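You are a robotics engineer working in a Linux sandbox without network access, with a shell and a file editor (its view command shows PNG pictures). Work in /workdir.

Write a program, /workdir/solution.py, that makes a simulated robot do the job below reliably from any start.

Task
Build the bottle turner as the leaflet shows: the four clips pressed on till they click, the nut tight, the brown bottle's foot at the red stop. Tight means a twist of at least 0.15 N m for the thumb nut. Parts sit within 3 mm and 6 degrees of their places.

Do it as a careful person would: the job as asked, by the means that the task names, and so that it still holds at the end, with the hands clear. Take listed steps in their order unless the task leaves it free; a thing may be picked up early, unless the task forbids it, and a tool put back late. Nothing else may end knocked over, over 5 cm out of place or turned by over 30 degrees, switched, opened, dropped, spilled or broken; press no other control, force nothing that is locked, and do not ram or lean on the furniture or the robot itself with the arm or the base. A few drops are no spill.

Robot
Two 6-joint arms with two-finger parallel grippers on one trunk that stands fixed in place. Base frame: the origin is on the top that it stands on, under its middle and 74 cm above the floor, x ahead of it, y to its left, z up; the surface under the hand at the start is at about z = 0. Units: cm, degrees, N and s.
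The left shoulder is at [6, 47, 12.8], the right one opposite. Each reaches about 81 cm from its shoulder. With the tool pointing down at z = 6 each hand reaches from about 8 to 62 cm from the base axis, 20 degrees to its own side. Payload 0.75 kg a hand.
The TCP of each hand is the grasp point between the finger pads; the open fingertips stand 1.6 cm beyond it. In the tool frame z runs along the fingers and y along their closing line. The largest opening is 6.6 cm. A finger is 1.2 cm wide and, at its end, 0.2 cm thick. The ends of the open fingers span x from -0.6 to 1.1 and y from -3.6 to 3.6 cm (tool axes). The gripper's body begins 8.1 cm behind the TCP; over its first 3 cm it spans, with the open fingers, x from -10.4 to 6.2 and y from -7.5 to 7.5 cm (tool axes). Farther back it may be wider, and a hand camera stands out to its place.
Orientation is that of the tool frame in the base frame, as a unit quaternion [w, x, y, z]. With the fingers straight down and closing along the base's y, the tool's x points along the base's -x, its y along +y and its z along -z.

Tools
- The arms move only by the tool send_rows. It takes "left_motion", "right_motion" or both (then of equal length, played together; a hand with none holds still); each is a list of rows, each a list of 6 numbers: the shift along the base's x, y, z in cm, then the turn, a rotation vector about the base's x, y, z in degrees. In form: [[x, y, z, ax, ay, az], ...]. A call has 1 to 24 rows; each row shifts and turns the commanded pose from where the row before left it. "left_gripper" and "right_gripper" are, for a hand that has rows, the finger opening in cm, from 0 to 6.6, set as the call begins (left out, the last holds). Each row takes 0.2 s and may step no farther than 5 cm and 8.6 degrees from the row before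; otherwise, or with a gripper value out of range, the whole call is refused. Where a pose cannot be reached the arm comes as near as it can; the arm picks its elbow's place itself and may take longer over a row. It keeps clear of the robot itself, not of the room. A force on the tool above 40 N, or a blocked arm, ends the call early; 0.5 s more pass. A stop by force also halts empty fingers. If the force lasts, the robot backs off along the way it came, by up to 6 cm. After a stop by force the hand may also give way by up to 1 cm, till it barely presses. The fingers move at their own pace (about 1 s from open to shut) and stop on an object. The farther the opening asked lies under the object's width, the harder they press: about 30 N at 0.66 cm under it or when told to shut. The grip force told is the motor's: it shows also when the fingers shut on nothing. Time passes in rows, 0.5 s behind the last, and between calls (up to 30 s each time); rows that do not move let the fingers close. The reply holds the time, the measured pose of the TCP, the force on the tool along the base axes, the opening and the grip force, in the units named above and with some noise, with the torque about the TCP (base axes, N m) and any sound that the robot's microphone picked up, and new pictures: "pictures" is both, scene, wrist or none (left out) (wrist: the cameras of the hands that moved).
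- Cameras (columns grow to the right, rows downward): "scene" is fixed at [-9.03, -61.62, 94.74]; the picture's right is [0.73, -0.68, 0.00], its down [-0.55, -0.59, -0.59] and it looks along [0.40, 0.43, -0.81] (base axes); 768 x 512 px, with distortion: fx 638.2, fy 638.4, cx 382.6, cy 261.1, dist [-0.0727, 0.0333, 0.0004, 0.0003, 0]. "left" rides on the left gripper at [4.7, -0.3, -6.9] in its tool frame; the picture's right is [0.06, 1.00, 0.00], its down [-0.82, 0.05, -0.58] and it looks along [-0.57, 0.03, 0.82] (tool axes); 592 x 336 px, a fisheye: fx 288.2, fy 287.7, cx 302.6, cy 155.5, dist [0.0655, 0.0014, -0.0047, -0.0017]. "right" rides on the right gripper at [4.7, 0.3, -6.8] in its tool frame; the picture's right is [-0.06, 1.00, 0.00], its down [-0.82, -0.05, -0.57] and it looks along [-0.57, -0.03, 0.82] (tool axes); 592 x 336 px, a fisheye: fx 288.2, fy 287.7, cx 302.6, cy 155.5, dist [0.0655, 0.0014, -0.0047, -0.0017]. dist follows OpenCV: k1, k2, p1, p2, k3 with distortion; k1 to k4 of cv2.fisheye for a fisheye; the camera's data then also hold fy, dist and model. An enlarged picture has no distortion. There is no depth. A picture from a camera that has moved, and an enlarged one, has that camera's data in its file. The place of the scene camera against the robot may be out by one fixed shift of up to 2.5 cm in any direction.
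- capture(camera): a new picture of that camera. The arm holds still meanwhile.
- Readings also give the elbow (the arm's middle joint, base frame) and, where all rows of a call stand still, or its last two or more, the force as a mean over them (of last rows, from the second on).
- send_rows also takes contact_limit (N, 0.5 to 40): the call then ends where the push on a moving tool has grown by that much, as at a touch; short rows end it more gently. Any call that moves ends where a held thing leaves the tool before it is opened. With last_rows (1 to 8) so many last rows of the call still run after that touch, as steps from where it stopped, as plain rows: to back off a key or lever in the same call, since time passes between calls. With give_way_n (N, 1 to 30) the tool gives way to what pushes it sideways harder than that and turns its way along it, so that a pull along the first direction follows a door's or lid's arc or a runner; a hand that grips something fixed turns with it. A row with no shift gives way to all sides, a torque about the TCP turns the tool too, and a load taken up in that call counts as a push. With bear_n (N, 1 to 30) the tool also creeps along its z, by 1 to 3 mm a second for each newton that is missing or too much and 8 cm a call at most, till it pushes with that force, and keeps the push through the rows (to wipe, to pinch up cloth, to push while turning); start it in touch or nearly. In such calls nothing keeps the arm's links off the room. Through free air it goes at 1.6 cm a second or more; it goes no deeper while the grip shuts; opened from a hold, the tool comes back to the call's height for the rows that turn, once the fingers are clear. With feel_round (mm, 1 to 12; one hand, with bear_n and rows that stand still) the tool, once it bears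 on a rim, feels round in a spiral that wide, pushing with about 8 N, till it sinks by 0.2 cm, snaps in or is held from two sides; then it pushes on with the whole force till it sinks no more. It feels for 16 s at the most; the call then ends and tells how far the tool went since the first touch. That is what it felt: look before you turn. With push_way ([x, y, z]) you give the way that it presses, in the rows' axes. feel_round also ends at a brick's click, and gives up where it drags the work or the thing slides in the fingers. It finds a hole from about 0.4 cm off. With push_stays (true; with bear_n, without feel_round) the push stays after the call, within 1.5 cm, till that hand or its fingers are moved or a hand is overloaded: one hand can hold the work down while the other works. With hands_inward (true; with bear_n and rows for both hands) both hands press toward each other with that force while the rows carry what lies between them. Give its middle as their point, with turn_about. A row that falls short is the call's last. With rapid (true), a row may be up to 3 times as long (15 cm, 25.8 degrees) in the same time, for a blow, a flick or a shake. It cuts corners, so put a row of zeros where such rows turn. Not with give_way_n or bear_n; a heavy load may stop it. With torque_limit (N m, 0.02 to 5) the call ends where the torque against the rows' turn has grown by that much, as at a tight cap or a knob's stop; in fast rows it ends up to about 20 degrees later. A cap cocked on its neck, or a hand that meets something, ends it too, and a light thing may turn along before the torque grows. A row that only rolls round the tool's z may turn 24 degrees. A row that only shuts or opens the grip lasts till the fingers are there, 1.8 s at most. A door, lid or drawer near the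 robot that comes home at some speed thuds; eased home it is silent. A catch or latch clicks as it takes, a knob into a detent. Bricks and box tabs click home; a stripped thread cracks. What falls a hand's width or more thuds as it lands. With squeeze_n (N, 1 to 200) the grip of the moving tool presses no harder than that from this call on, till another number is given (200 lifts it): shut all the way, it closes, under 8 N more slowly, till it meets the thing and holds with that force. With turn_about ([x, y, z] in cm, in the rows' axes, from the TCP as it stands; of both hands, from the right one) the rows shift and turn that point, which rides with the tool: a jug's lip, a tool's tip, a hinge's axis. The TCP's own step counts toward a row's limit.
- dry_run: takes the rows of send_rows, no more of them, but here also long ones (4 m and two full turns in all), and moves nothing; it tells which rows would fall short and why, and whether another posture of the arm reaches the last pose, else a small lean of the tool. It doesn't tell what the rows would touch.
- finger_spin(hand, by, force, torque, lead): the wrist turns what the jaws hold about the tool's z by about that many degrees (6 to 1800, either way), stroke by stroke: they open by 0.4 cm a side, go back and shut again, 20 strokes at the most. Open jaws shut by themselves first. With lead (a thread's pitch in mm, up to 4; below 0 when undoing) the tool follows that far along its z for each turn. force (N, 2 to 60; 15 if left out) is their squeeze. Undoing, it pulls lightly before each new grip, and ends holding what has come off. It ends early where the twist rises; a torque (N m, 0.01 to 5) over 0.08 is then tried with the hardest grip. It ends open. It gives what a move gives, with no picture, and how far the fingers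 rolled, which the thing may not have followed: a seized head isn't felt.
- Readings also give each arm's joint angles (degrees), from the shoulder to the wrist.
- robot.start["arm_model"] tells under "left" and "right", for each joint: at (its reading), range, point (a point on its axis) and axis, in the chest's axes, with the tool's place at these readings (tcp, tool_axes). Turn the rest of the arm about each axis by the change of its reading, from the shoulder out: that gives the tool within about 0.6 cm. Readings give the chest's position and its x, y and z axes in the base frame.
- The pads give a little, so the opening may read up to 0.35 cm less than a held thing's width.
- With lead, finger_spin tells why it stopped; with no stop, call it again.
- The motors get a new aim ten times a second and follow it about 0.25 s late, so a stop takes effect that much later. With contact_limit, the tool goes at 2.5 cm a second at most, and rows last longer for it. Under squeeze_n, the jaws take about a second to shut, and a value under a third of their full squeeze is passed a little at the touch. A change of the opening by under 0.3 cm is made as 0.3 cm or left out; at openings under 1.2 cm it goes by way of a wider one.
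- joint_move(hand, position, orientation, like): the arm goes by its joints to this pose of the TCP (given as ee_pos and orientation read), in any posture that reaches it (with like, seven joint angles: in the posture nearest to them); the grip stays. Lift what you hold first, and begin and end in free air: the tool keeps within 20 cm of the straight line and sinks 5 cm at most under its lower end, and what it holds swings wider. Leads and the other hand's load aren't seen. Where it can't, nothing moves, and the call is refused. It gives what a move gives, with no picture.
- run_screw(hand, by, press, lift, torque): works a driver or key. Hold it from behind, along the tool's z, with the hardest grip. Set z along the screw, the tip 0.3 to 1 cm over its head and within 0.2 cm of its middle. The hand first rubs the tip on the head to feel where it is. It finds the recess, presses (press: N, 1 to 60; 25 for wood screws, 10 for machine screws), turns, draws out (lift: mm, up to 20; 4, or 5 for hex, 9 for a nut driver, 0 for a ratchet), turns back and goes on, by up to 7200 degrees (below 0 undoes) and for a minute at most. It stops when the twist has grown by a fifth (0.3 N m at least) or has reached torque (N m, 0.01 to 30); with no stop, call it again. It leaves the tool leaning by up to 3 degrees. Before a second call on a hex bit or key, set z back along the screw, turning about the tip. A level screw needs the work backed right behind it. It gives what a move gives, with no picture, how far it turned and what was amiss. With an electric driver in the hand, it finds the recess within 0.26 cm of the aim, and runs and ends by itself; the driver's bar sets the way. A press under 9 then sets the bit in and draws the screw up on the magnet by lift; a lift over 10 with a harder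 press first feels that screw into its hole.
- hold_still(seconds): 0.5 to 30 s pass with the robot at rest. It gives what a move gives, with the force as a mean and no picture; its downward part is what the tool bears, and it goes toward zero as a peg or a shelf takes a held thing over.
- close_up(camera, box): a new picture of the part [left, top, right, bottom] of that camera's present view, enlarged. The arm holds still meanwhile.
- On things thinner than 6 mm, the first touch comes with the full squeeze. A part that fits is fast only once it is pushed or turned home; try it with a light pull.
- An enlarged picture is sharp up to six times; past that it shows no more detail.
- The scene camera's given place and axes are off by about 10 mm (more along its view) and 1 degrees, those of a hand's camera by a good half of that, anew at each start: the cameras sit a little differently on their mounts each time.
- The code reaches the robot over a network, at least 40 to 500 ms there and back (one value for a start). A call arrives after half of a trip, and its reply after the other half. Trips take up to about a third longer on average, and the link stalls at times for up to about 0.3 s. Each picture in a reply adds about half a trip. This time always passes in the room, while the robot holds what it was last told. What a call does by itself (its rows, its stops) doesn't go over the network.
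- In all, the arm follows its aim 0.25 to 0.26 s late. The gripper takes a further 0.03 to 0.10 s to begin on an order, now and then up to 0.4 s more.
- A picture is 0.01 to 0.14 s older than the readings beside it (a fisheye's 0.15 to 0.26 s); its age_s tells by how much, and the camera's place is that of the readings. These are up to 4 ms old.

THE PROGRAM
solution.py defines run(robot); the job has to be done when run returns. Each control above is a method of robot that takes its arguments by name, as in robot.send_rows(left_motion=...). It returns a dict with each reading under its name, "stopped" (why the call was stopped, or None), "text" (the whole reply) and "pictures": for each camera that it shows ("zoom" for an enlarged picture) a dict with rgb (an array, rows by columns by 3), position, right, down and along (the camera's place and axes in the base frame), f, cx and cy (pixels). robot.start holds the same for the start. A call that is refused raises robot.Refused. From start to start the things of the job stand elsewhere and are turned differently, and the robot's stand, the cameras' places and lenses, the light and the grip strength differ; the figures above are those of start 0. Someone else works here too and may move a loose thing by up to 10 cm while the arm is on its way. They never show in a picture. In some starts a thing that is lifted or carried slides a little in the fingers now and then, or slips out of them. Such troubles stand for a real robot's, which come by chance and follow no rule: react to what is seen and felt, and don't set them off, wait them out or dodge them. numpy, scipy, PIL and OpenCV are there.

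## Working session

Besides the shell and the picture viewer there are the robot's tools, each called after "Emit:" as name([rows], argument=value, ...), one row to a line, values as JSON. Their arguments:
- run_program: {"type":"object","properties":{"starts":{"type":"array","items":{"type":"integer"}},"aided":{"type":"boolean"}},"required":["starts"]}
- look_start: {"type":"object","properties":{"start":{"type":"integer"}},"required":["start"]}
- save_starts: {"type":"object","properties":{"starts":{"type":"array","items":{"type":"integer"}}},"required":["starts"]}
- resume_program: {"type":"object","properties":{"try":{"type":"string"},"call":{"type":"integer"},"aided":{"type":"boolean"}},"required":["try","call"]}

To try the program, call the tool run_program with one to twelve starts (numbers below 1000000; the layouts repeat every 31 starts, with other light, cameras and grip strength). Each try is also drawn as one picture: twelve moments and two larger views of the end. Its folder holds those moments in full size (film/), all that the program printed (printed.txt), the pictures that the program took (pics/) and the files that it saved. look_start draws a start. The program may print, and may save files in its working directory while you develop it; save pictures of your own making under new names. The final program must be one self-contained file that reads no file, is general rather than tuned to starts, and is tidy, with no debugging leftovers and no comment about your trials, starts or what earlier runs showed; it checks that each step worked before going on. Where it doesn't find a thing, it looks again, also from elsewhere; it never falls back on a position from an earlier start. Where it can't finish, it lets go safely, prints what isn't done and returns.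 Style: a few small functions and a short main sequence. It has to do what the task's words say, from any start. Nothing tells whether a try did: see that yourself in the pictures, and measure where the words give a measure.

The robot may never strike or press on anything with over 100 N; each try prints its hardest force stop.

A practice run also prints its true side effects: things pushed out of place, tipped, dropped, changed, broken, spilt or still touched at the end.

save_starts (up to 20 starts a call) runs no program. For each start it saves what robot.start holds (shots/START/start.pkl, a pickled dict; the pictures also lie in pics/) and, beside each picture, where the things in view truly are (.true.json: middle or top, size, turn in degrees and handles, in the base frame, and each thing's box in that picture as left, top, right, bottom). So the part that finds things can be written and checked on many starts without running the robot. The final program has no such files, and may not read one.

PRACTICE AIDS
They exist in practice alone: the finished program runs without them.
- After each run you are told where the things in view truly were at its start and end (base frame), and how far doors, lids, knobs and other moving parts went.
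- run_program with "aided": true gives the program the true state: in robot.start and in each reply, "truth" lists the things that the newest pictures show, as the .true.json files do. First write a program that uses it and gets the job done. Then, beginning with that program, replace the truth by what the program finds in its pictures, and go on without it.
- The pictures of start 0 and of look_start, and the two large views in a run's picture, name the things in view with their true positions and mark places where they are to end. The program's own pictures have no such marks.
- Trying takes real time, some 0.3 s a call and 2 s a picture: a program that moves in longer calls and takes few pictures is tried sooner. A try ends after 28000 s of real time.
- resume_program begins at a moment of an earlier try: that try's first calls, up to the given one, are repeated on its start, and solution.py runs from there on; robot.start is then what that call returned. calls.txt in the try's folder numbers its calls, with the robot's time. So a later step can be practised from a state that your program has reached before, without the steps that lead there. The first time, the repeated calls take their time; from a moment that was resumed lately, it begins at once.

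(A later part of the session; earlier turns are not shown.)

```bash
cd /workdir; cat src/i_work.py src/j_main.py
```

```text
# ---------------------------------------------------------------- taking a part


def recheck(picture, thing, covers, score):
    """See from close by whether a thing that fell lies another way up than it seemed."""
    kind, pose, rivals = thing.kind, thing.pose, []
    middle, level = (kind.shape.low + kind.shape.high) / 2, pose[:2, np.argmin(abs(pose[2, :3]))]
    for rest, turn in product(kind.rests, range(0, 360, 90)):
        guess = about_z(np.degrees(np.arctan2(level[1], level[0])) + turn) @ rest
        guess = moved(guess, (apply(pose, middle) - apply(guess, middle)) * [1, 1, 0])
        if guess[:3, 2] @ pose[:3, 2] < 0.7:
            rivals.append(sight(picture, Thing(kind, guess), covers, 0.7, 15))
    best = max(rivals, key=lambda found: found.score + 0.03 * is_upright(found.pose), default=None)
    if best and best.score > score + (0.1 if is_upright(pose) else 0.04):
        thing.pose = levelled(best.pose, kind)
        raise Setback(f"the {kind.name} lies otherwise than it seemed")


def take(bench, plan, lift=4):
    """Look at the thing from nearer and nearer, grip it and lift it."""
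    hand, thing, grasp = plan.hand, plan.thing, plan.turn @ plan.grasp
    print("== take", thing.kind.name, hand.side, "cost %.1f lean %d" % (plan.cost, np.degrees(np.arcsin(-plan.grasp[2, 0]))), plan.width, plan.opening, thing.pose[:3, 3], hand.reply.get("clock"), hand.robot.n)
    thing.failed_grasps.append(plan.grasp)
    make_way(bench, hand)
    bench.swing(hand, thing.pose @ grasp @ at(-BACK), width=plan.opening)
    for backs, doubt in (((2.8,), 0.35), ((1.2, 0), 0.12)):
        picture = hand.look(thing.pose)
        found = sight(picture, thing, bench.covers(picture, thing), doubt, 15 * doubt)
        print("see %.2f %.2f %d" % (found.share, found.score, found.seen), gap(thing.pose, found.pose))
        if thing.fallen:
            recheck(picture, thing, bench.covers(picture, thing), max(found.score, FAINT))
        if found.score < FAINT:
            thing.lose()
            raise Setback(f"the {thing.kind.name} isn't where it was")
        thing.pose = found.pose
        for back in backs:
            hand.settle(thing.pose @ grasp @ at(-back), 0.25 if back else 0.12)
    hold = inv(hand.pose) @ thing.pose @ plan.turn
    hand.grip(0)
    print("grip", hand.width, gap(inv(plan.grasp), hold))
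    if abs(hand.width + 0.1 - plan.width) > 0.35:
        hand.grip(plan.opening)
        raise Setback(f"the fingers missed the {thing.kind.name}")
    hand.load, hand.hold, hand.held_width, thing.handled = thing, hold, hand.width, True
    thing.failed_grasps.pop()
    hand.glide(moved(hand.pose, (0, 0, lift)))


def let_go(hand):
    """Take the load off the arm, open the fingers a little and draw them back."""
    hand.load = None
    hand.follow([hand.joints] * 3, free=False, width=opening(hand.held_width + 0.1, 0.8))
    hand.glide(hand.pose @ at(-BACK), free=False)


def turned_goal(bench, hand, goal):
    """The goal, turned as suits the way the load is held, and the effort there."""
    efforts = bench.put_efforts(hand, hand.load, goal, inv(hand.hold), hand.held_width)
    return goal @ hand.load.kind.turns[np.argmin(efforts)], min(efforts)


def set_down(bench, hand, spot):
    """Put the load down on the table."""
    thing, goal = hand.load, turned_goal(bench, hand, spot)[0]
    print("== set down", thing.kind.name, goal[:3, 3])
    bench.swing(hand, moved(goal, (0, 0, 4)) @ inv(hand.hold))
    hand.look(goal)
    hand.settle(moved(goal, (0, 0, 0.8)) @ inv(hand.hold), 0.3)
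    lowest = apply(goal @ inv(hand.hold), finger_shape(round(hand.width, 1)).points)[:, 2].min()
    sink(hand, goal, 0, max(0.15, thing.kind.floor, 0.35 - lowest))
    let_go(hand)
    thing.pose, thing.failed_grasps = goal, []


def put_aside(bench, hand):
    """Put the load back on its support, or on a free spot of the table."""
    thing = hand.load
    spots = list(bench.free_spots(thing, thing.kind.rests[0])) if thing.home is None else [thing.home]
    if not spots:
        raise Setback(f"there is no room to put the {thing.kind.name} down")
    set_down(bench, hand, min(spots, key=lambda spot: turned_goal(bench, hand, spot)[1]))


def restage(bench, things, goal, bound):
    """The best way to move one of the things to a spot from where it is easier to take to the goal, or at least more upright."""
    best = None
    for thing in things:
        kind, middle = thing.kind, (thing.pose + goal)[:3, 3] / 2
        for rest in kind.rests[bool(kind.support):1 if is_ready(thing) else None]:
            for spot in sorted(bench.free_spots(thing, rest), key=lambda each: np.linalg.norm(each[:3, 3] - middle))[:8]:
                onward = min(bench.plan(thing, spot, goal, kind.grips, bound).cost, 30 - 10 * rest[2, 2])
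                if onward < bound:
                    first = bench.plan(thing, thing.pose, spot, kind.grips + kind.spare_grips, bound - onward)
                    if first.hand:
                        best, bound = (first, spot), first.cost + onward
    return best


def fetch(bench, kind, goal):
    """Take up a loose thing of this kind in a grip that suits the goal; gives the hand."""
    for _ in range(4):
        if any(thing.pose is None for thing in bench.loose(kind)):
            search(bench, [kind])
        things = [thing for thing in bench.loose(kind) if thing.pose is not None]
        things = ([thing for thing in things if np.linalg.norm(gap(thing.pose, goal)[:3]) < 3]
                  or [thing for thing in things if thing.score > CLEAR] or things)
        plans = [bench.plan(thing, thing.pose, goal, kind.grips) for thing in things]
        plan = min(plans, key=lambda each: each.cost, default=Plan(np.inf))
        detour = restage(bench, things, goal, plan.cost - 1) if plan.cost > 3.5 else None
        if detour:
            first, spot = detour
            take(bench, first)
            set_down(bench, first.hand, spot)
        elif plan.hand:
            take(bench, plan)
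            return plan.hand
        else:
            for thing in things:
                thing.lose()
            break
    raise Setback(f"no {kind.name} is found within reach")


# ---------------------------------------------------------------- fitting a part


# Shifts ahead, to the left and up, as the hand faces: to look past its load, and to try again for a hole.
LOOKOUTS = [(0, 0, 0), (0, 4.5, 0), (0, -4.5, 0), (-9, 6, 2), (-9, -6, 2), (-16, 12, 2), (-16, -12, 2), (5, 9, 4), (5, -9, 4)]
ASIDES = [(0, 0, 0)] * 2 + [(x * step, y * step, 0) for step in (0.12, 0.24) for x, y in [(1, 0), (-1, 0), (0, 1), (0, -1)]]
TWIST, TIGHT = 0.22, 0.25  # N m at which a quick stroke on the nut ends, and a slow one
PITCH = 0.1


def over(goal, kind, up):
    return moved(goal, goal[:3, 0] * kind.slant * max(up, 0) + [0, 0, up])


def height(hand, goal):
    """How far the load is above its goal."""
    return (hand.pose @ hand.hold)[2, 3] - goal[2, 3]


def beside(pose, tool, shift):
    return moved(pose, apply(about_z(heading_of(tool @ about_y(180))), shift))


def sink(hand, goal, force, floor):
    """Lower the load in small steps to that height over the goal; where it is held up, bear on it with at most that force."""
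    kind, push = hand.load.kind, 0
    while (before := height(hand, goal)) > floor and push <= (force if before > 0.1 else min(force, 8)):
        up = max(before - (0.7 if 1 < before < kind.depth - 0.6 else 0.35), floor - 0.15)
        hand.follow([hand.solve(over(goal, kind, up) @ inv(hand.hold))], free=False, push=push)
        print("  sink", push, gap(np.eye(4), inv(goal) @ hand.pose @ hand.hold), hand.reply[hand.side + "_ft_force"], hand.reply["stopped"] or "", hand.heard)
        push = 0 if height(hand, goal) < before - 0.15 else push + 4


def locate(bench, hand, host, seat, otherwise=None, picture=None):
    """Look where a seat on its host appears; gives otherwise if too much is hidden to tell."""
    picture = picture or hand.look(host.pose @ seat)
    base = found = sight(picture, bench.base, bench.covers(picture, bench.base, hand.load), 0.3, 1.5)
    print("base %.2f %.2f %.2f %.2f" % (found.share, found.score, found.whole, found.doubt(host.stance @ seat)), gap(bench.base.pose, found.pose))
    if base.whole > 0.06 and base.score < CLEAR:
        hand.glide(moved(hand.pose, (0, 0, 5)), free=False)
        find_base(bench)
        raise Setback("the base isn't where it was")
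    if base.doubt(np.eye(4)) < 0.2:
        bench.shift_base(levelled(base.pose, BASE))
    if host is not bench.base:
        guess = base.pose @ host.seat
        link = carry(guess, base.pose)
        found = fit(picture, host.kind.shape, guess, link @ base.cov @ link.T + spread(guess, guess, *host.play),
                    bench.covers(picture, host, hand.load))
        print("host %.2f %.2f %d %.2f" % (found.share, found.score, found.seen, found.doubt(seat)), gap(np.eye(4), inv(guess) @ found.pose))
    if found.doubt(seat) < 0.12 and found.score > FAINT:
        anchor = inv(base.pose) @ found.pose @ at(host.kind.anchor)
        host.stance = frame(anchor[:3, 3], (0, 0, heading_of(anchor))) @ at(-host.kind.anchor)
    elif otherwise is None or base.doubt(host.stance @ seat) > 0.18:
        return otherwise
    return base.pose @ host.stance @ seat


def approach(bench, hand, host, seat):
    """Bring the load over its seat, and give the seat's pose; if the load hides it from everywhere, the other hand looks."""
    kind = hand.load.kind
    for shift in LOOKOUTS:
        pose = over(host.pose @ seat, kind, kind.depth + 4) @ inv(hand.hold)
        pose = beside(pose, pose, shift)
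        if bench.risk(hand, hand.solve(pose)) < 20 and (hand.solve(pose)[2] > 33 or not any(shift)):
            bench.swing(hand, pose)
            goal = locate(bench, hand, host, seat)
            check_reach(hand, over(host.pose @ seat, kind, kind.depth + 2) @ inv(hand.hold))
            if goal is not None:
                break
    else:
        find_base(bench)
        goal = host.pose @ seat
    if any(shift):
        bench.swing(hand, over(goal, kind, kind.depth + 3) @ inv(hand.hold))
    return goal


def seated(kind, miss, grace=0):
    """Whether a thing that is off its seat by this pose sits well; grace is a further tilt."""
    miss, (aside, up, tilt) = gap(np.eye(4), miss), kind.leeway
    angles = miss[3:5 if kind.symmetry < 90 else 6]
    return abs(miss[:2]).max() < aside and -0.7 < miss[2] < up and np.linalg.norm(angles) < tilt + grace


def check_reach(hand, pose):
    if hand.strain(hand.solve(pose)) == np.inf:
        raise Setback(f"the {hand.load.kind.name} can't be brought to its place as it is held")


def insert(bench, hand, host, seat):
    """Bring the load down into its seat by eye; where it meets the rim, lift it and try a little to one side."""
    kind = hand.load.kind
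    goal, effort = turned_goal(bench, hand, host.pose @ seat)
    print("== insert", kind.name, "effort %.1f" % effort, hand.robot.n)
    if effort == np.inf:
        put_aside(bench, hand)
        raise Setback(f"the {kind.name} needs another grip")
    seat = inv(host.pose) @ goal @ about_z(STROKE * (kind is NUT))
    goal = approach(bench, hand, host, seat)
    for aside in ASIDES:
        for up in (1.9, 1.1, 0.45):
            if up < 1.9:
                goal = locate(bench, hand, host, seat, goal)
            hover = over(beside(goal, hand.pose, aside), kind, kind.depth + up) @ inv(hand.hold)
            check_reach(hand, hover)
            hand.glide(hover)
            print("  hover", gap(np.eye(4), inv(goal) @ hand.pose @ hand.hold))
        hand.settle(hover, 0.13, hand.hold[:3, 3], 0.3)
        for step in kind.entry:
            hand.glide(beside(goal, hand.pose, aside) @ step @ inv(hand.hold), free=False)
            print("  entry", gap(np.eye(4), inv(goal) @ hand.pose @ hand.hold), hand.reply[hand.side + "_ft_force"])
        sink(hand, beside(goal, hand.pose, aside), min(kind.push, 8), kind.floor)
        if 0.2 < height(hand, goal) < kind.depth - 0.4:
            sink(hand, goal, kind.push, kind.floor)
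        goal = locate(bench, hand, host, seat, goal)
        print("in", gap(np.eye(4), inv(goal) @ hand.load.pose))
        if seated(kind, inv(goal) @ hand.load.pose) or "snap" in hand.heard:
            return goal
        hand.glide(moved(hand.pose, (0, 0, kind.depth + 2.8 - height(hand, goal))), free=False)
    put_aside(bench, hand)
    raise Setback(f"the {kind.name} didn't go in")


def inspect(bench, hand, thing, host, seat):
    """Check by eye, from two places if need be, that the thing sits in its seat; if not, it counts as loose again."""
    for again in (False, True):
        if again:
            bench.swing(hand, overlook(hand, thing.pose[:3, 3], thing.pose[2, 3] + thing.kind.shape.high[2] + 8))
        picture = hand.look(thing.pose)
        goal = locate(bench, hand, host, seat, host.pose @ seat, picture)
        found, askew = (fit(picture, thing.kind.shape, goal, spread(goal, goal, *doubts), bench.covers(picture, thing))
                        for doubts in [((0.2, 0.15, 0.2), (4, 1, 2)), ((0.6, 0.6, 0.3), 12)])
        print("final %.2f %.2f %d" % (found.share, found.score, found.seen), gap(np.eye(4), inv(goal) @ found.pose), "%.2f" % askew.score, gap(np.eye(4), inv(goal) @ askew.pose) if askew.score > found.score + 0.03 else "")
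        if askew.score > found.score + 0.08:
            found = askew
        if found.score > FAINT and seated(thing.kind, inv(goal) @ found.pose, 4):
            return
    thing.lose()
    if found.score > FAINT:
        thing.pose = found.pose
    raise Setback(f"the {thing.kind.name} didn't stay in its place")


def mount(bench, kind, host, seat, finish=None):
    """Fit a thing of this kind into the seat on its host."""
    hand = next((hand for hand in bench.hands if hand.load), None) or fetch(bench, kind, host.pose @ seat)
    thing, hand.heard = hand.load, ""
    goal = insert(bench, hand, host, seat)
    if finish:
        finish(hand, goal, host)
    thing.seat = thing.stance = inv(bench.base.pose) @ host.pose @ seat
    thing.pose = bench.base.pose @ thing.seat
    let_go(hand)
    thing.snapped = "snap" in hand.heard
    inspect(bench, hand, thing, host, seat)
    return thing


def reach_for(bench, thing, grips):
    """The easiest way to grip a thing where it sits."""
    plan = bench.plan(thing, thing.pose, thing.pose, grips)
    if not plan.hand:
        raise Setback(f"the {thing.kind.name} is out of reach")
    return plan


def bear_down(hand):
    """Press straight down, harder and harder, till something snaps."""
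    start = aim = hand.pose
    for force in (8, 16, 22, 27, 32, 37, 42):
        hand.follow([hand.solve(aim)], free=False, push=force)
        drift = apply(hand.pose, PAD) - apply(start, PAD)
        print("  press", force, drift, gap(start, hand.pose)[3:], hand.reply[hand.side + "_ft_force"], hand.reply["stopped"] or "", hand.heard)
        if "snap" in hand.heard or hand.reply["stopped"] or np.linalg.norm(drift) > 0.6:
            break
        aim = moved(aim, -drift * [0.6, 0.6, 0])
    hand.follow([hand.solve(start)] * 2, free=False)


def press(bench, clip):
    """Set the fingertips on the clip and press it till it snaps."""
    if clip.snapped:
        return
    plan = reach_for(bench, clip, [((0, 0, 1.9), 0, 1.2)])
    hand, grasp = plan.hand, plan.turn @ plan.grasp
    tip = np.array([0.28 - 0.5 * np.sign(round(grasp[2, 0], 3)), 0, 1.55])
    grasp = moved(grasp, [0, 0, 1.4] - apply(grasp, tip))
    print("== press", hand.side, "cost %.1f lean %d" % (plan.cost, np.degrees(np.arcsin(-plan.grasp[2, 0]))), hand.robot.n)
    make_way(bench, hand)
    bench.swing(hand, clip.pose @ at(4) @ grasp, width=2.8)
    goal = locate(bench, hand, clip, np.eye(4), clip.pose)
    hand.glide(goal @ at(2) @ grasp, width=1.6)
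    goal = locate(bench, hand, clip, np.eye(4), goal)
    for up in (1, 0.4):
        hand.glide(goal @ at(up) @ grasp)
    hand.heard = ""
    hand.glide(goal @ at(-0.1) @ grasp, free=False)
    print("  touch", gap(np.eye(4), inv(goal) @ hand.pose @ inv(grasp)))
    bear_down(hand)
    hand.glide(moved(hand.pose, (0, 0, 5)), free=False)
    clip.snapped = "snap" in hand.heard
    if not clip.snapped:
        raise Setback("a clip didn't click")


def line_up(hand, goal, base):
    """Hold the bottle just clear of the rollers, exactly at its place along them."""
    hand.settle(moved(goal, (0, 0, 0.2)) @ inv(hand.hold), 0.07, hand.hold[:3, 3], 0.4)


def foot_miss(bench, bottle):
    """Look down on the bottle's foot; gives how far it is from its place at the stop."""
    foot = bottle.pose @ frame((-10, 0, 0))
    views = [(hand, pointing(foot[:3, 3], heading_of(foot) + heading, lean) @ at(-8))
             for heading, lean in ((0, -25), (45, 0), (90, 15)) for hand in bench.hands]
    hand, pose = min(views, key=lambda view: bench.risk(view[0], view[0].solve(view[1])))
    make_way(bench, hand)
    bench.swing(hand, pose, width=OPEN)
    picture = hand.look(foot)
    goal = locate(bench, hand, bench.base, bottle.seat, bottle.pose, picture)
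    found = fit(picture, BOTTLE.shape, goal, spread(goal, goal, (0.3, 0.1, 0.1), (1, 0.5, 1)), bench.covers(picture, bottle))
    print("foot", hand.side, round(heading_of(inv(foot) @ pose @ about_y(180))), "%.2f" % found.score, gap(np.eye(4), inv(goal) @ found.pose), hand.robot.n)
    return (inv(goal) @ found.pose)[0, 3]


def lay_bottle(bench):
    """Lay the bottle on the rollers, and lift it along them till its foot is seen to be at the stop."""
    bottle, seat = bench.one(BOTTLE), frame((-0.06, -2, 8.65))
    if bottle.seat is None:
        mount(bench, BOTTLE, bench.base, seat, line_up)
    for allowed in (0.12, 0.12, 0.15, 0.2):
        miss = foot_miss(bench, bottle)
        if abs(miss) < allowed:
            return
        plan, bottle.seat = reach_for(bench, bottle, BOTTLE.grips), None
        take(bench, plan, 0.3)
        line_up(plan.hand, bottle.pose @ frame((-miss, 0, 0)), bench.base)
        let_go(plan.hand)
        bottle.seat, bottle.pose = seat, bench.base.pose @ seat
    raise Setback("the bottle's foot isn't at the stop")


def stroke(hand, axis, hold, end, **options):
    """Turn the hand about the z of this frame till what it holds has that heading."""
    start = heading_of(inv(axis) @ hand.pose @ hold)
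    headings = np.r_[np.linspace(start, end, int(abs(end - start) / 7.5) + 2)[1:], end]
    hand.follow([hand.solve(axis @ about_z(heading) @ inv(hold)) for heading in headings], free=False, **options)
    print("  stroke", gap(np.eye(4), inv(axis) @ hand.pose @ hold), "%.2f" % np.dot(hand.reply[hand.side + "_moment"], hand.pose[:3, 2]), hand.width, (hand.reply["stopped"] or "")[:70], hand.heard)


def engage(hand, goal, arm):
    """Give the nut its first turn, pressing lightly."""
    stroke(hand, goal @ at(-0.3, (0, 0, -STROKE)), hand.hold, -STROKE, torque_limit=TWIST)


def square_up(hand, goal, arm):
    """With the hopper in its hole, swing the arm square to the base; leave the hopper against the way the post leans."""
    hole = frame((0, -7.5, 0))
    aside = (inv(arm.stance @ hole) @ arm.seat @ hole)[0, 3]
    print("  square up", aside)
    hand.glide(moved(goal, arm.pose[:3, :2] @ [aside + 0.06, 0.15]) @ inv(hand.hold), free=False)


def twist(hand):
    """How hard the nut resists the hand's turn."""
    return -np.dot(hand.reply[hand.side + "_moment"], hand.pose[:3, 2])


def pull_tight(hand, axis, hold, idle):
    """Turn the nut on in small steps, with no stop to jerk it back; gives the most twist that is felt twice running."""
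    felt, most = [0], 0
    for heading in range(STROKE - 3, -10, -3):
        hand.follow([hand.solve(axis @ about_z(heading) @ inv(hold))] * 2, free=False)
        felt.append(twist(hand) - idle)
        most = max(most, min(felt[-2:]))
        if most > TIGHT:
            break
    print("  pull %.2f idle %.2f" % (most, idle), np.round(felt[1:], 2), gap(np.eye(4), inv(axis) @ hand.pose @ hold), hand.reply[hand.side + "_finger_force"], hand.heard)
    return most


def tighten(bench, arm):
    """Set the nut on its stud, run it down in quick strokes till it resists, and pull it tight in slow ones."""
    nut = bench.one(NUT)
    if nut.seat is None:
        mount(bench, NUT, arm, at(1.15), engage)
    plan = reach_for(bench, nut, NUT.grips)
    grasp = at(0.25 * abs(plan.grasp[2, 0])) @ plan.grasp  # a leaning fingertip reaches lower
    hand, hold, idle, firm = plan.hand, inv(grasp), [], 0
    seat = NUT.turns[np.argmin(bench.put_efforts(hand, nut, nut.pose, grasp, plan.width))]
    print("== tighten cost %.1f lean %d" % (plan.cost, np.degrees(np.arcsin(-plan.grasp[2, 0]))), hand.robot.n)
    make_way(bench, hand)
    bench.swing(hand, nut.pose @ seat @ about_z(STROKE) @ grasp @ at(-3), width=3.6)
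    for _ in range(28):
        stud = locate(bench, hand, arm, np.eye(4), arm.pose)
        axis = stud @ about_z(-heading_of(inv(bench.base.pose) @ stud)) @ at(nut.seat[2, 3] - arm.seat[2, 3]) @ seat
        hand.settle(axis @ about_z(STROKE) @ grasp, 0.12)
        hand.grip(0)
        if abs(hand.width + 0.1 - plan.width) > 0.5:
            hand.grip(3.6)
            break
        if firm:
            felt = pull_tight(hand, axis, hold, np.clip(np.median(idle), 0, 0.06))
        else:
            stroke(hand, axis, hold, -STROKE, torque_limit=TWIST)
            felt = TWIST if hand.reply["stopped"] else twist(hand) - np.median(idle or 0)
            idle.append(twist(hand))
        sunk = (STROKE - heading_of(inv(axis) @ hand.pose @ hold)) / 360 * PITCH
        nut.seat[2, 3] = max(nut.seat[2, 3] - sunk, arm.seat[2, 3] + 0.6)
        firm = firm + 1 if felt > 0.17 else 0
        hand.grip(3.6)
        if (firm > 2 or firm > 1 and felt > TIGHT) and nut.seat[2, 3] < arm.seat[2, 3] + 0.68:
            arm.play = 0.15, (0.6, 0.4, 3)
            return hand.glide(hand.pose @ at(-BACK), free=False)
        if not hand.command_known:
            hand.pin_command()
        stroke(hand, axis @ at(0.7), hold, STROKE)
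    hand.glide(hand.pose @ at(-BACK), free=False)
    inspect(bench, hand, nut, arm, inv(arm.seat) @ nut.seat)
    raise Setback("the thumb nut isn't tight")


def straighten(bench, arm):
    """The nut drags the arm round as it bites: take the arm by its end and swing it back, a little past square for the play."""
    plan = reach_for(bench, arm, [((0, -7.5, 0.15), turn, 3) for turn in (90, 270)])
    hand, grasp = plan.hand, plan.grasp
    make_way(bench, hand)
    bench.swing(hand, arm.pose @ grasp @ at(-4), width=plan.opening)
    for allowed in (1.5, 2.2, 3, 4):
        pose = locate(bench, hand, arm, np.eye(4), arm.pose)
        skew = heading_of(inv(arm.seat) @ arm.stance)
        print("skew %.1f" % skew, hand.side, "cost %.1f" % plan.cost)
        if abs(skew) < allowed:
            return
        hand.settle(pose @ grasp, 0.12)
        hand.grip(0)
        hand.glide(pose @ about_z(-skew - 2.5 * np.sign(skew)) @ grasp, 0.15, free=False)
        hand.grip(plan.opening)
        hand.glide(hand.pose @ at(-4), free=False)
    raise Setback("the hopper arm isn't square to the base")


# ---------------------------------------------------------------- the job


class GiveUp(Exception):
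    """A step failed time after time."""


def persist(bench, step, *arguments):
    """Do a step; after a setback lift the hands clear and try again."""
    for attempt in range(8):
        try:
            for hand in bench.hands:
                if attempt and hand.pose[2, 3] < 20:
                    hand.glide(moved(hand.pose, (0, 0, 5)), free=False)
            return step(bench, *arguments)
        except (Setback, bench.robot.Refused) as setback:
            print(f"Setback: {setback}.")
            reason = str(setback)
    raise GiveUp(reason)


def build(bench):
    base = bench.base
    blocks = [persist(bench, mount, BLOCK, base, frame((x, y, 1.2))) for x, y in BLOCK_HOLES]
    persist(bench, mount, PEG, base, frame((-11, -2, 1.2)))
    for y in (0.6, -4.6):
        persist(bench, mount, ROLLER, base, frame((-5, y, 5.4)))
    for block in reversed(blocks):
        clip = persist(bench, mount, CLIP, block, at(4.2))
        persist(bench, press, clip)
    persist(bench, mount, PAN, base, frame((10, -2, 1.2)))
    post = persist(bench, mount, POST, base, frame((7.8, 5.5, 1.2)))
    persist(bench, lay_bottle)
    arm = persist(bench, mount, ARM, post, at(12.2))
    persist(bench, tighten, arm)
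    persist(bench, straighten, arm)
    persist(bench, mount, HOPPER, arm, frame((0, -7.5, -2)), square_up)


def withdraw(bench):
    """Put down what is held, and park both hands."""
    for hand in bench.hands:
        try:
            if hand.load:
                put_aside(bench, hand)
            park(bench, hand)
        except (Setback, bench.robot.Refused) as setback:
            print(f"While withdrawing, {setback}.")


def run(robot):
    bench = Bench(robot)
    try:
        persist(bench, survey_base)
        persist(bench, search, list(STOCK))
        build(bench)
    except GiveUp as reason:
        print(f"Not done: {reason}. Still to fit:", ", ".join(thing.kind.name for thing in bench.loose(*STOCK)))
    withdraw(bench)
```

```bash
cd /workdir; cat src/c_parts.py src/f_hand.py src/g_bench.py
```

```text
# ---------------------------------------------------------------- the hand and the parts


def fingers(width):
    pieces = []
    for way in (1, -1):
        sections = [(-8, -2.7, 2.6, 0.9, 3.0), (-5.5, -2.8, 3.0, 0.7, 2.9), (-3, -1.86, 1.69, 0.45, 2.16),
                    (1.55, -0.21, 0.78, 0, 0.165)]
        rings = [rect(x1 - x0, y1 - y0, z, (x0 + x1) / 2, way * (width + y0 + y1) / 2) for z, x0, x1, y0, y1 in sections]
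        pieces += [loft("", rings[:3]), loft("black", rings[2:])]
    return pieces


class Kind:
    """A kind of thing: its shape and colour, how it lies ready, and how it is gripped.

    rest is its height when it lies ready, and tumbles are the poses that it may come to after a fall;
    symmetry is the turn about z that leaves it as it was; each grip is a point, a heading and a width,
    and spare grips only serve to move it on the table;
    depth is how far it goes down into its seat, on a slant along its x or through the entry poses,
    under at most that push, and till it is no higher than floor;
    play is its shift and turn there, and leeway how far aside, how high and how tilted it may seem;
    anchor is the height at which it bears the next part;
    support is what it lies ready on.
    """

    def __init__(self, name, *pieces, step=0.15, colour="", rest=0, tumbles=(), symmetry=180, grips=(), spare_grips=(),
                 depth=1.2, slant=0, entry=(), push=16, floor=-0.5, play=(0.04, 1), leeway=(0.3, 0.3, 5), anchor=0, support=()):
        self.name, self.shape, self.colour, self.rests = name, Shape(step, *pieces), colour, [at(rest), *tumbles]
        self.symmetry, self.grips, self.spare_grips = symmetry, list(grips), list(spare_grips)
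        self.depth, self.slant, self.entry, self.push, self.floor = depth, slant, entry, push, floor
        self.play, self.leeway, self.anchor = play, leeway, anchor
        self.turns = [about_z(turn) for turn in range(0, 360, symmetry)]
        self.support = support and Kind("support", *support, step=2)


def at(z, turn=(0, 0, 0)):
    return frame((0, 0, z), turn)


BLOCK_HOLES = [(3.4, 0.6), (3.4, -4.6), (-13.4, 0.6), (-13.4, -4.6)]
STAND = [turned("", [(7, -0.5), (7, 2)])]
BASE = Kind("base",
            loft("", [rect(32, 16, z, radius=0.8) for z in (0, 2.4)]),
            loft("", [rect(4.2, 3.8, z, 7.8, 5.5, 0.3) for z in (2.4, 4.6)]),
            rim("lit wood", rect(32, 16, 2.4, radius=0.8), hole=False),
            rim("lit wood", rect(4.2, 3.8, 4.6, 7.8, 5.5, 0.3), hole=False),
            *(rim("lit wood", ring) for ring in [rect(1.46, 2.26, 2.4, x, y) for x, y in BLOCK_HOLES] + [
                circle(1.48, 2.4, -11, -2), rect(9.12, 5.72, 2.4, 10, -2), rect(2.26, 1.86, 4.6, 7.8, 5.5)]),
            step=0.25, colour="wood", symmetry=360)
PEG = Kind("stop peg", turned("any", [(1.4, 0), (1.4, 5.8)]), turned("red", [(1.8, 5.8), (1.8, 8.25), (1.5, 8.4)]),
           colour="red", rest=0.5, tumbles=[at(0.7, (0, 88, 0))], symmetry=20, grips=[((0, 0, 6.7), 0, 1.8)], support=STAND)
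BLOCK = Kind("bearing block", loft("green", [rect(1.3, 2.1, 0), rect(1.4, 2.2, 0.05), rect(1.4, 2.2, 3.8)]),
             *(loft("green", [rect(1.4, 0.665, z, 0, way * 0.7675) for z in (3.8, 4.79)] + [rect(1.4, 0.41, 5, 0, way * 0.8)])
               for way in (1, -1)),
             colour="green", tumbles=[at(0.7, (0, 90, 0)), at(1.1, (90, 0, 0))],
             grips=[((0, 0, 3), 0, 2.2), ((0, 0, 3), 90, 1.4)], anchor=4.2)
ROLLER = Kind("roller", turned("black", [(2.65, -7.6), (2.8, -7.52), (2.8, 7.52), (2.65, 7.6)], ALONG_X),
              turned("any", [(0.8, -9.1), (0.8, 9.1)], ALONG_X),
              step=0.3, colour="black", rest=2.3, tumbles=[at(1.4)], grips=[((0, 0, -0.45), 0, 2.8)], depth=2.2,
              support=[box("", (-10.5, -5, -2.3), (10.5, 5, -1.6)), box("", (7.8, -5, -1.6), (9.1, 5, 0.5)),
                       box("", (-9.1, -5, -1.6), (-7.8, 5, 0.5))])
CLIP = Kind("clip", loft("orange", [rect(1.4, 2.9, 1.1), rect(1.4, 2.9, 1.35), rect(1.3, 2.8, 1.4)]),
            box("orange", (-0.7, 1.12, 0), (0.7, 1.45, 1.1)), box("orange", (-0.7, -1.45, 0), (0.7, -1.12, 1.1)),
            colour="orange", tumbles=[at(0.7, (0, 90, 0)), at(1.4, (0, 180, 0)), at(1.45, (90, 0, 0))],
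            grips=[((0, 0, 0.8), 0, 2.9)], depth=1.1, push=4, floor=0.15,
            play=((0.25, 0.08, 0.1), 2), leeway=(0.65, 0.3, 5), anchor=1.4,
            spare_grips=[((0, y, 0.85), 90 + skew, 1.4) for y in (-0.75, 0.75) for skew in (0, 18, -18, 34, -34)]
            + [((0, 0, 0.85), skew, 2.9) for skew in (12, -12)])
POST = Kind("hopper post", box("lit brown", (-1.1, -0.9, 0), (1.1, 0.9, 11.6)),
            loft("any", [rect(1.2, 1.2, 11.6), rect(1.2, 1.2, 12.55), rect(0.9, 0.9, 12.7)]),
            turned("any", [(0.6, 12.7), (0.6, 13.28), (0.48, 13.4)]),
            colour="brown", rest=0.5, tumbles=[at(1.1, (0, 90, 0)), at(0.9, (90, 0, 0))],
            grips=[((0, 0, 8.5), 0, 1.8), ((0, 0, 8.5), 90, 2.2)], depth=3.4,
            anchor=12.2, support=STAND)
PAN = Kind("catch pan", loft("", [rect(9, 5.6, z, radius=0.43) for z in (0, 3)]),
           rim("white", rect(9, 5.6, 3, radius=0.43), hole=False), rim("white", rect(8.44, 5.04, 3, radius=0.2)),
           colour="white", grips=[((0, 0, 2.1), 0, 5.6)],
           entry=[frame((-0.3, -0.25, 2.1), (-4, 5, 0)), frame((-0.3, -0.25, 1.42), (-4, 5, 0)),
                  frame((-0.3, 0.22, 1.35), (-4, 5, 0)), frame((-0.3, 0.15, 1), (0, 5, 0)),
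                  frame((0.25, 0.1, 1), (0, 5, 0)), frame((0.2, 0.05, 0.6))])
BOTTLE = Kind("bottle",
              turned("glass", [(4.6, -10), (5.06, -9.95), (5.45, -9.82), (5.71, -9.63), (5.8, -9.4), (5.8, 0.57),
                               (5.47, 1.32), (2.91, 3.5), (2.5, 8.6), (2.6, 10)], ALONG_X),
              band("blue", 5.59, 1.13, -1), band("blue", 4.13, 2.49, 1),
              step=0.3, colour="glass", rest=3.7, tumbles=[at(2.9)], symmetry=360,
              grips=[((-2, 0, -0.5), turn, 5.8) for turn in (0, 180)], depth=3.85, slant=0.2, push=4, floor=0.7,
              leeway=(0.5, 0.9, 5), support=[box("", (-11.5, -4, -3.7), (1, 4, -2.8))])
ARM = Kind("hopper arm", loft("blue", [rect(3, 10.7, z, 0, -3.85, 0.6) for z in (-0.6, 0.6)]),
           rim("lit blue", rect(1.3, 1.3, 0.6)), rim("lit blue", circle(1.95, 0.6, 0, -7.5)),
           colour="blue", rest=0.6, symmetry=360, grips=[((0, -0.5, 0.15), turn, 3) for turn in (90, 270)],
           spare_grips=[((0, y, 0.15), turn, 3) for y in (-4, -7) for turn in (90, 270)], depth=2,
           play=(0.15, (5, 1, 3)), leeway=(0.3, 0.3, 11))
NUT = Kind("thumb nut", turned("lit yellow", [(2.58, 0), (2.53, 1.33)]),
           turned("lit yellow", [(1.06, 1.53), (1.32, 1.68), (0.96, 1.82), (0.4, 1.9)]),
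           colour="yellow", tumbles=[at(1.28, (0, 90, 0))], symmetry=20,
           grips=[((0, 0, 0.95), 0, 2.5)], depth=0.2, push=4, leeway=(0.45, 0.5, 5))
HOPPER = Kind("hopper", turned("yellow", [(0.9, 0), (0.9, 1)]), turned("yellow", [(1.8, 1), (1.8, 2.6)]),
              turned("yellow", [(2.8, 2.6), (5, 4.8), (5, 6.4)]),
              colour="yellow", rest=0.5, tumbles=[at(0.4, (0, 66, 0))], symmetry=20,
              grips=[((0, 0, 5.3), 0, 5)], depth=2, push=4, floor=0.1, leeway=(0.6, 0.5, 5), support=STAND)
LEAFLET = Kind("leaflet", loft("paper", [rect(0.2, 42.2, z) for z in (0, 30.3)], about_y(30)), step=0.5)
EASEL = Kind("easel", loft("", [rect(20, 45, 0, 8.8), rect(3, 45, 27.5, 16)]), step=3)
PEDESTAL = Kind("pedestal", turned("", [(20.8, 0), (23, 3), (23, 6), (21.4, 10), (15, 12), (12, 18)]), step=5)
POLE = Kind("pole", turned("", [(10, 0), (10, 60)]), step=20)


# ---------------------------------------------------------------- the hands and their cameras


WIDE, NEAR = [60, 0, 540, 336], [110, 0, 490, 336]  # parts of a hand camera's view
OPEN = 6.6
BODY = np.concatenate([np.stack(np.meshgrid(*(np.linspace(a, b, int((b - a) / 2.2) + 2) for a, b in spans)), -1).reshape(-1, 3)
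                       for spans in [((-3.2, 3.2), (-8, 8), (-11.5, -7.6)), ((2.5, 6.7), (-1.7, 1.7), (-10.5, -7.4)),
                                     ((-13.5, -4), (-3.1, 3.1), (-15, -7.6)), ((-4.5, 4.5), (-3.5, 3.5), (-22, -13))]])
ELBOW = circle(14, 0)[::4]


@lru_cache(None)
def finger_shape(width, step=0.1):
    return Shape(step, *fingers(width))


def camera_pose(data):
    return from_axes([data["right"], data["down"], data["along"]], data["position"])


class Hand(Arm):
    """An arm with its gripper and camera; its poses are corrected by the joints' offsets."""

    def __init__(self, robot, side):
        super().__init__(robot, side)
        self.sign = 1 if side == "left" else -1
        self.offsets = np.zeros(6)
        self.told_mount = self.mount = inv(self.reading) @ camera_pose(robot.start["pictures"][side])
        self.cast = self.load = self.hold = self.held_width = None

    @property
    def pose(self):
        return self.forward(self.joints + self.offsets)[2]

    def solve(self, pose):
        return self.inverse(pose, 13) - self.offsets

    def send(self, rows, **options):
        super().send(rows, **options)
        if self.load and self.width < self.held_width - 1:
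            thing, self.load = self.load, None
            print("LOST", thing.kind.name, (self.pose @ self.hold)[:3, 3], self.reply["stopped"], self.heard)
            thing.pose = self.pose @ self.hold
            thing.lose()
            raise Setback(f"the {thing.kind.name} slipped out of the fingers")

    def strain(self, joints):
        """A cost that grows near the joints' limits and the arm's singular postures."""
        low, high = np.maximum(self.limits[0], [-175, -175, 14, -175, 8, -175]), self.limits[1]
        room = np.minimum(joints - low, high - joints)
        if room.min() < 2:
            return np.inf
        return np.sum(np.clip(1 - room / [25, 15, 30, 25, 25, 25], 0, 1) ** 2) + (joints[5] / 400) ** 2

    def points(self, joints, width):
        """Points on the hand, under the forearm and round the elbow."""
        elbow, wrist, tool = self.forward(joints + self.offsets)
        forearm = np.linspace(elbow[:3, 3], wrist[:3, 3], 12) - [0, 0, 4]
        return np.r_[apply(tool, np.r_[finger_shape(round(width, 1), 0.7).points, BODY]), forearm, elbow[:3, 3] + ELBOW]

    def look(self, pose=None):
        """A wide picture, or a narrower one if this pose lies well within it and no big load fills it."""
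        near = (pose is not None and unit((inv(self.pose @ self.mount) @ pose)[:3, 3])[2] > 0.88
                and not (self.load and self.width > 4))
        reply = self.robot.close_up(camera=self.side, box=NEAR if near else WIDE)
        self.listen(reply)
        data = reply["pictures"]["zoom"]
        self.joints = self.inverse(camera_pose(data) @ inv(self.told_mount))
        if self.cast is None:
            self.cast = colour_cast(data)
            self.find_mount(Picture(data, self.mount, self.cast))
        picture = Picture(data, self.pose @ self.mount, self.cast)
        picture.fingers = [(finger_shape(round(self.width, 1)), self.pose)]
        if self.load:
            picture.fingers.append((self.load.kind.shape, self.sight_load(picture)))
        return picture

    def find_mount(self, picture):
        """Measure where the camera sits against the open fingers."""
        cov = spread(np.eye(4), self.mount, (0.35, 0.35, 0.5), 0.6)
        found = max((fit(picture, finger_shape(OPEN), frame(self.mount[:3, 2] * depth), cov)
                     for depth in (-1.8, -0.9, 0, 0.9, 1.8)), key=lambda each: each.score)
        found = fit(picture, finger_shape(OPEN), found.pose, cov)
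        if found.share > 0.7:
            self.mount = inv(found.pose) @ self.mount

    def sight_load(self, picture):
        """Measure how the load sits in the fingers; it may have slid down or turned."""
        def attempt(drop, shift, turn):
            guess = moved(self.pose @ self.hold, (0, 0, -drop))
            cov = spread(guess, self.pose @ frame(PAD), (shift, 0.08, shift), (1, turn, 1.5))
            return fit(picture, self.load.kind.shape, guess, cov, picture.fingers)

        found = attempt(0, 0.15, 2)
        drops = (0.3, 1.1, 1.9, 2.7) if self.load.kind.shape.high[2] > 4 else (0.3,)
        slid = max((attempt(drop, 0.4, 8) for drop in drops), key=lambda each: each.score)
        print("held %.2f %.2f %d" % (found.score, slid.score, found.seen), gap(self.hold, inv(self.pose) @ found.pose), gap(found.pose, slid.pose) if slid.score > found.score + 0.03 else "")
        self.load.pose = (slid if slid.score > found.score + 0.07 else found).pose
        self.hold = inv(self.pose) @ self.load.pose
        return self.load.pose

    def grip(self, width):
        self.send(np.zeros((2, 6)), squeeze_n=200, width=width)

    def glide(self, pose, step=1.0, **options):
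        """Go to a pose in a straight line."""
        start, way = self.pose, gap(self.pose, pose)
        count = int(max(np.linalg.norm(way[:3]) / step, np.linalg.norm(way[3:]) / 4)) + 1
        parts = np.minimum(np.arange(1, count + 2) / count, 1)
        self.follow([self.solve(moved(start, part * way[:3], part * way[3:])) for part in parts], **options)

    def settle(self, pose, within, point=PAD, upright=0.6):
        """Go to a pose, and correct it till this point of the tool stands at its place; upright weighs the height."""
        for k in range(4):
            miss = apply(pose, point) - apply(self.pose, point)
            if np.linalg.norm(miss * [1, 1, upright]) < within and abs(gap(self.pose, pose)[3:]).max() < 1:
                break
            self.glide(pose)
            if self.reply["stopped"] or k > 0 and np.linalg.norm(gap(self.pose, pose)[:3]) > 0.8:
                raise Setback("the hand was held up on its way")
        print("  settle", k, apply(pose, point) - apply(self.pose, point))


# ---------------------------------------------------------------- the bench: what is where, and ways round it


BACK_WALL = 68
BACK = 6  # how far behind a grip the hand pauses to look
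LEANS = range(-54, 61, 6)
STROKE = 60  # the hand turns the nut from this many degrees before its goal to as many after it
DETOURS = [np.array([0, -rise, rise * pull, 0, 0, 0]) for rise in (0, 5, 10, 16, 24, 34) for pull in (0, 0.8)[:1 + (rise > 0)]]
STOCK = {BOTTLE: 1, HOPPER: 1, PEG: 1, POST: 1, ARM: 1, NUT: 1, PAN: 1, ROLLER: 2, BLOCK: 4, CLIP: 4}


class Thing:
    """pose is None while it isn't found; home is where its support stands.

    Once it is fitted, seat is its place on the base, and stance is how it was last seen to stand there.
    """

    def __init__(self, kind, pose=None):
        self.kind, self.pose, self.home, self.seat, self.score = kind, pose, None, None, 0
        self.stance, self.play, self.last_place, self.failed_grasps = np.eye(4), kind.play, None, []
        self.handled = self.fallen = self.snapped = False

    def lose(self):
        """Forget where it is; if it was in the hand, or went missing before, it may also have fallen over."""
        self.fallen = self.handled or self.last_place is not None
        self.last_place, self.pose, self.seat, self.score = self.pose[:3, 3], None, None, 0
        self.failed_grasps = []


# One way to take a thing: the hand, how the thing is turned for it, the tool's pose on the thing so turned,
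# and the width between the fingers once they grip and before.
Plan = namedtuple("Plan", "cost hand thing turn grasp width opening", defaults=[None] * 6)


def is_ready(thing):
    """Whether the thing lies as it was laid out, and not as after a fall."""
    return np.allclose(thing.pose[2], thing.kind.rests[0][2], atol=0.3)


def opening(width, play):
    return min(width + play, OPEN)


class Bench:
    def __init__(self, robot):
        self.robot, self.hands = robot, [Hand(robot, side) for side in ("left", "right")]
        self.things = [Thing(PEDESTAL, frame(hand.shoulder * [1, 1, 0])) for hand in self.hands] + [Thing(POLE, frame())]
        self.base, self.easel = Thing(BASE), Thing(EASEL)
        self.left_wall = self.hands[0].shoulder[1] + 9  # taken to be close by till the table is seen to go farther
        self.things += [self.base, self.easel] + [Thing(kind) for kind in STOCK for _ in range(STOCK[kind])]

    def loose(self, *kinds):
        return [thing for thing in self.things if thing.kind in kinds and thing.seat is None]

    def one(self, kind):
        return next(thing for thing in self.things if thing.kind is kind)

    def fitted(self):
        return [thing for thing in self.things if thing.seat is not None]

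    def shapes(self, *skip):
        return ([(thing.kind.shape, thing.pose) for thing in self.things if thing.pose is not None and thing not in skip]
                + [(thing.kind.support.shape, thing.home) for thing in self.things if thing.home is not None])

    def shift_base(self, pose):
        self.base.pose = pose
        for thing in self.fitted():
            thing.pose = pose @ thing.seat

    def covers(self, picture, *skip):
        return picture.fingers + self.shapes(*skip)

    def clearances(self, points, skip):
        """How near the points come to the table, the walls and each thing."""
        gaps = [points[:, 2].min(), BACK_WALL - points[:, 0].max(), self.left_wall - points[:, 1].max()]
        for shape, pose in self.shapes(skip):
            local = apply(inv(pose), points)
            near = local[((local > shape.low - 4) & (local < shape.high + 4)).all(1)]
            if len(near):
                gaps.append(shape.distance(near).min())
        return np.array(gaps)

    def effort(self, hand, pose, width, rise, skip):
        """The cost of working at a tool pose: the arm's strain and the hand's nearness to things."""
        if pose[2, 2] > -0.3:
            return np.inf
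        postures = [hand.solve(each) for each in (pose, pose @ at(-BACK), moved(pose, (0, 0, rise)))]
        cost = sum(hand.strain(joints) for joints in postures)
        for joints in postures:
            if cost < np.inf:
                gaps = self.clearances(hand.points(joints, width), skip)
                cost += np.sum(np.clip(1 - gaps / 1.2, 0, 1) ** 2) if gaps.min() > 0.05 else np.inf
        return cost

    def put_efforts(self, hand, thing, goal, grasp, width):
        """The effort at the goal for each turn that leaves the thing as it is; the nut's is that of a whole stroke."""
        kind = thing.kind
        efforts = [self.effort(hand, goal @ turn @ grasp, opening(width, 0.8), kind.depth + 2, thing) for turn in kind.turns]
        steps = STROKE // kind.symmetry if kind is NUT else 0
        return np.mean([np.roll(efforts, step) for step in range(-steps, steps + 1)], 0)

    def plan(self, thing, start, goal, grips, bound=np.inf):
        """The easiest way, if any costs less than the bound, to take the thing from the start to the goal."""
        kind, best = thing.kind, Plan(bound)
        pad, sides = PAD + [0, 0, 0 if is_upright(start) else 0.3], (0,) if is_upright(goal) else (90, -90)
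        for lean, side, hand, (point, heading, width) in product(sorted(LEANS, key=abs), sides, self.hands, grips):
            skew = (heading + 45) % 90 - 45  # the pads square up a thing that they meet askew
            grasp, wide = pointing(point, heading - skew, lean + side) @ frame(-pad), opening(width, 1.6 + abs(skew) / 20)
            cost = ((lean - 3) / 30) ** 2 + max(abs(lean) - 36, 0) / 6 + (skew / 30) ** 2
            cost += sum(np.exp(-20 * abs(grasp - failed)[:3, :3].max() ** 2) for failed in thing.failed_grasps)
            if cost >= best.cost:
                continue
            turns = [turn @ frame(point) @ about_z(skew) @ inv(frame(point)) for turn in kind.turns]
            takes = [self.effort(hand, start @ turn @ grasp, wide, 1, thing) for turn in turns]
            cost += 0.7 * min(takes)
            if cost < best.cost:
                cost += min(self.put_efforts(hand, thing, goal, grasp, width))
            if cost < best.cost:
                best = Plan(cost, hand, thing, turns[np.argmin(takes)], grasp, width, wide)
        return best

    def free_spots(self, thing, rest):
        """Poses on the table, with room round them, in which the thing rests like that."""
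        points = thing.kind.shape.points[::9]
        headings = range(0, thing.kind.symmetry if is_upright(rest) else 360, 90)
        for x, y, heading in product((16, 24, 32, 40), range(-36, 37, 9), headings):
            pose = frame((x, y, 0), (0, 0, heading)) @ rest
            if self.clearances(apply(pose, points), thing)[1:].min() > 3.9:
                yield pose

    def risk(self, hand, joints):
        """A cost that is over 20 where the hand or its load would hit something, or the arm can't go."""
        points = hand.points(joints, hand.width)
        if hand.load:
            points = np.r_[points, apply(hand.forward(joints + hand.offsets)[2] @ hand.hold, hand.load.kind.shape.points[::9])]
        gaps = self.clearances(points, hand.load)
        return np.sum(np.clip(1 - gaps / 4, 0, 2) ** 2 + 20 * (gaps < 0.3)) + min(hand.strain(joints) / 4, 20)

    def swing(self, hand, pose, **options):
        """Go to a pose by the joints, in an arch that clears what is known."""
        hand.pin_command()
        start, end = hand.joints, hand.solve(pose)

        def path(detour, count):
            phase = np.linspace(0, np.pi, count + 1)[1:, None]
            return start + (1 - np.cos(phase)) / 2 * (end - start) + np.sin(phase) * detour

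        def cost(detour):
            return 0.01 * abs(detour).sum() + sum(self.risk(hand, joints) for joints in path(detour, 16)[:-1])

        detour = min(DETOURS, key=cost)
        count = int(np.max((abs(end - start) / 2 + abs(detour)) * np.pi / [4, 4, 5, 7, 7, 7])) + 3
        hand.follow([*path(detour, count), end], **options)
        if hand.reply["stopped"]:
            raise Setback("the hand was held up on its way")
```

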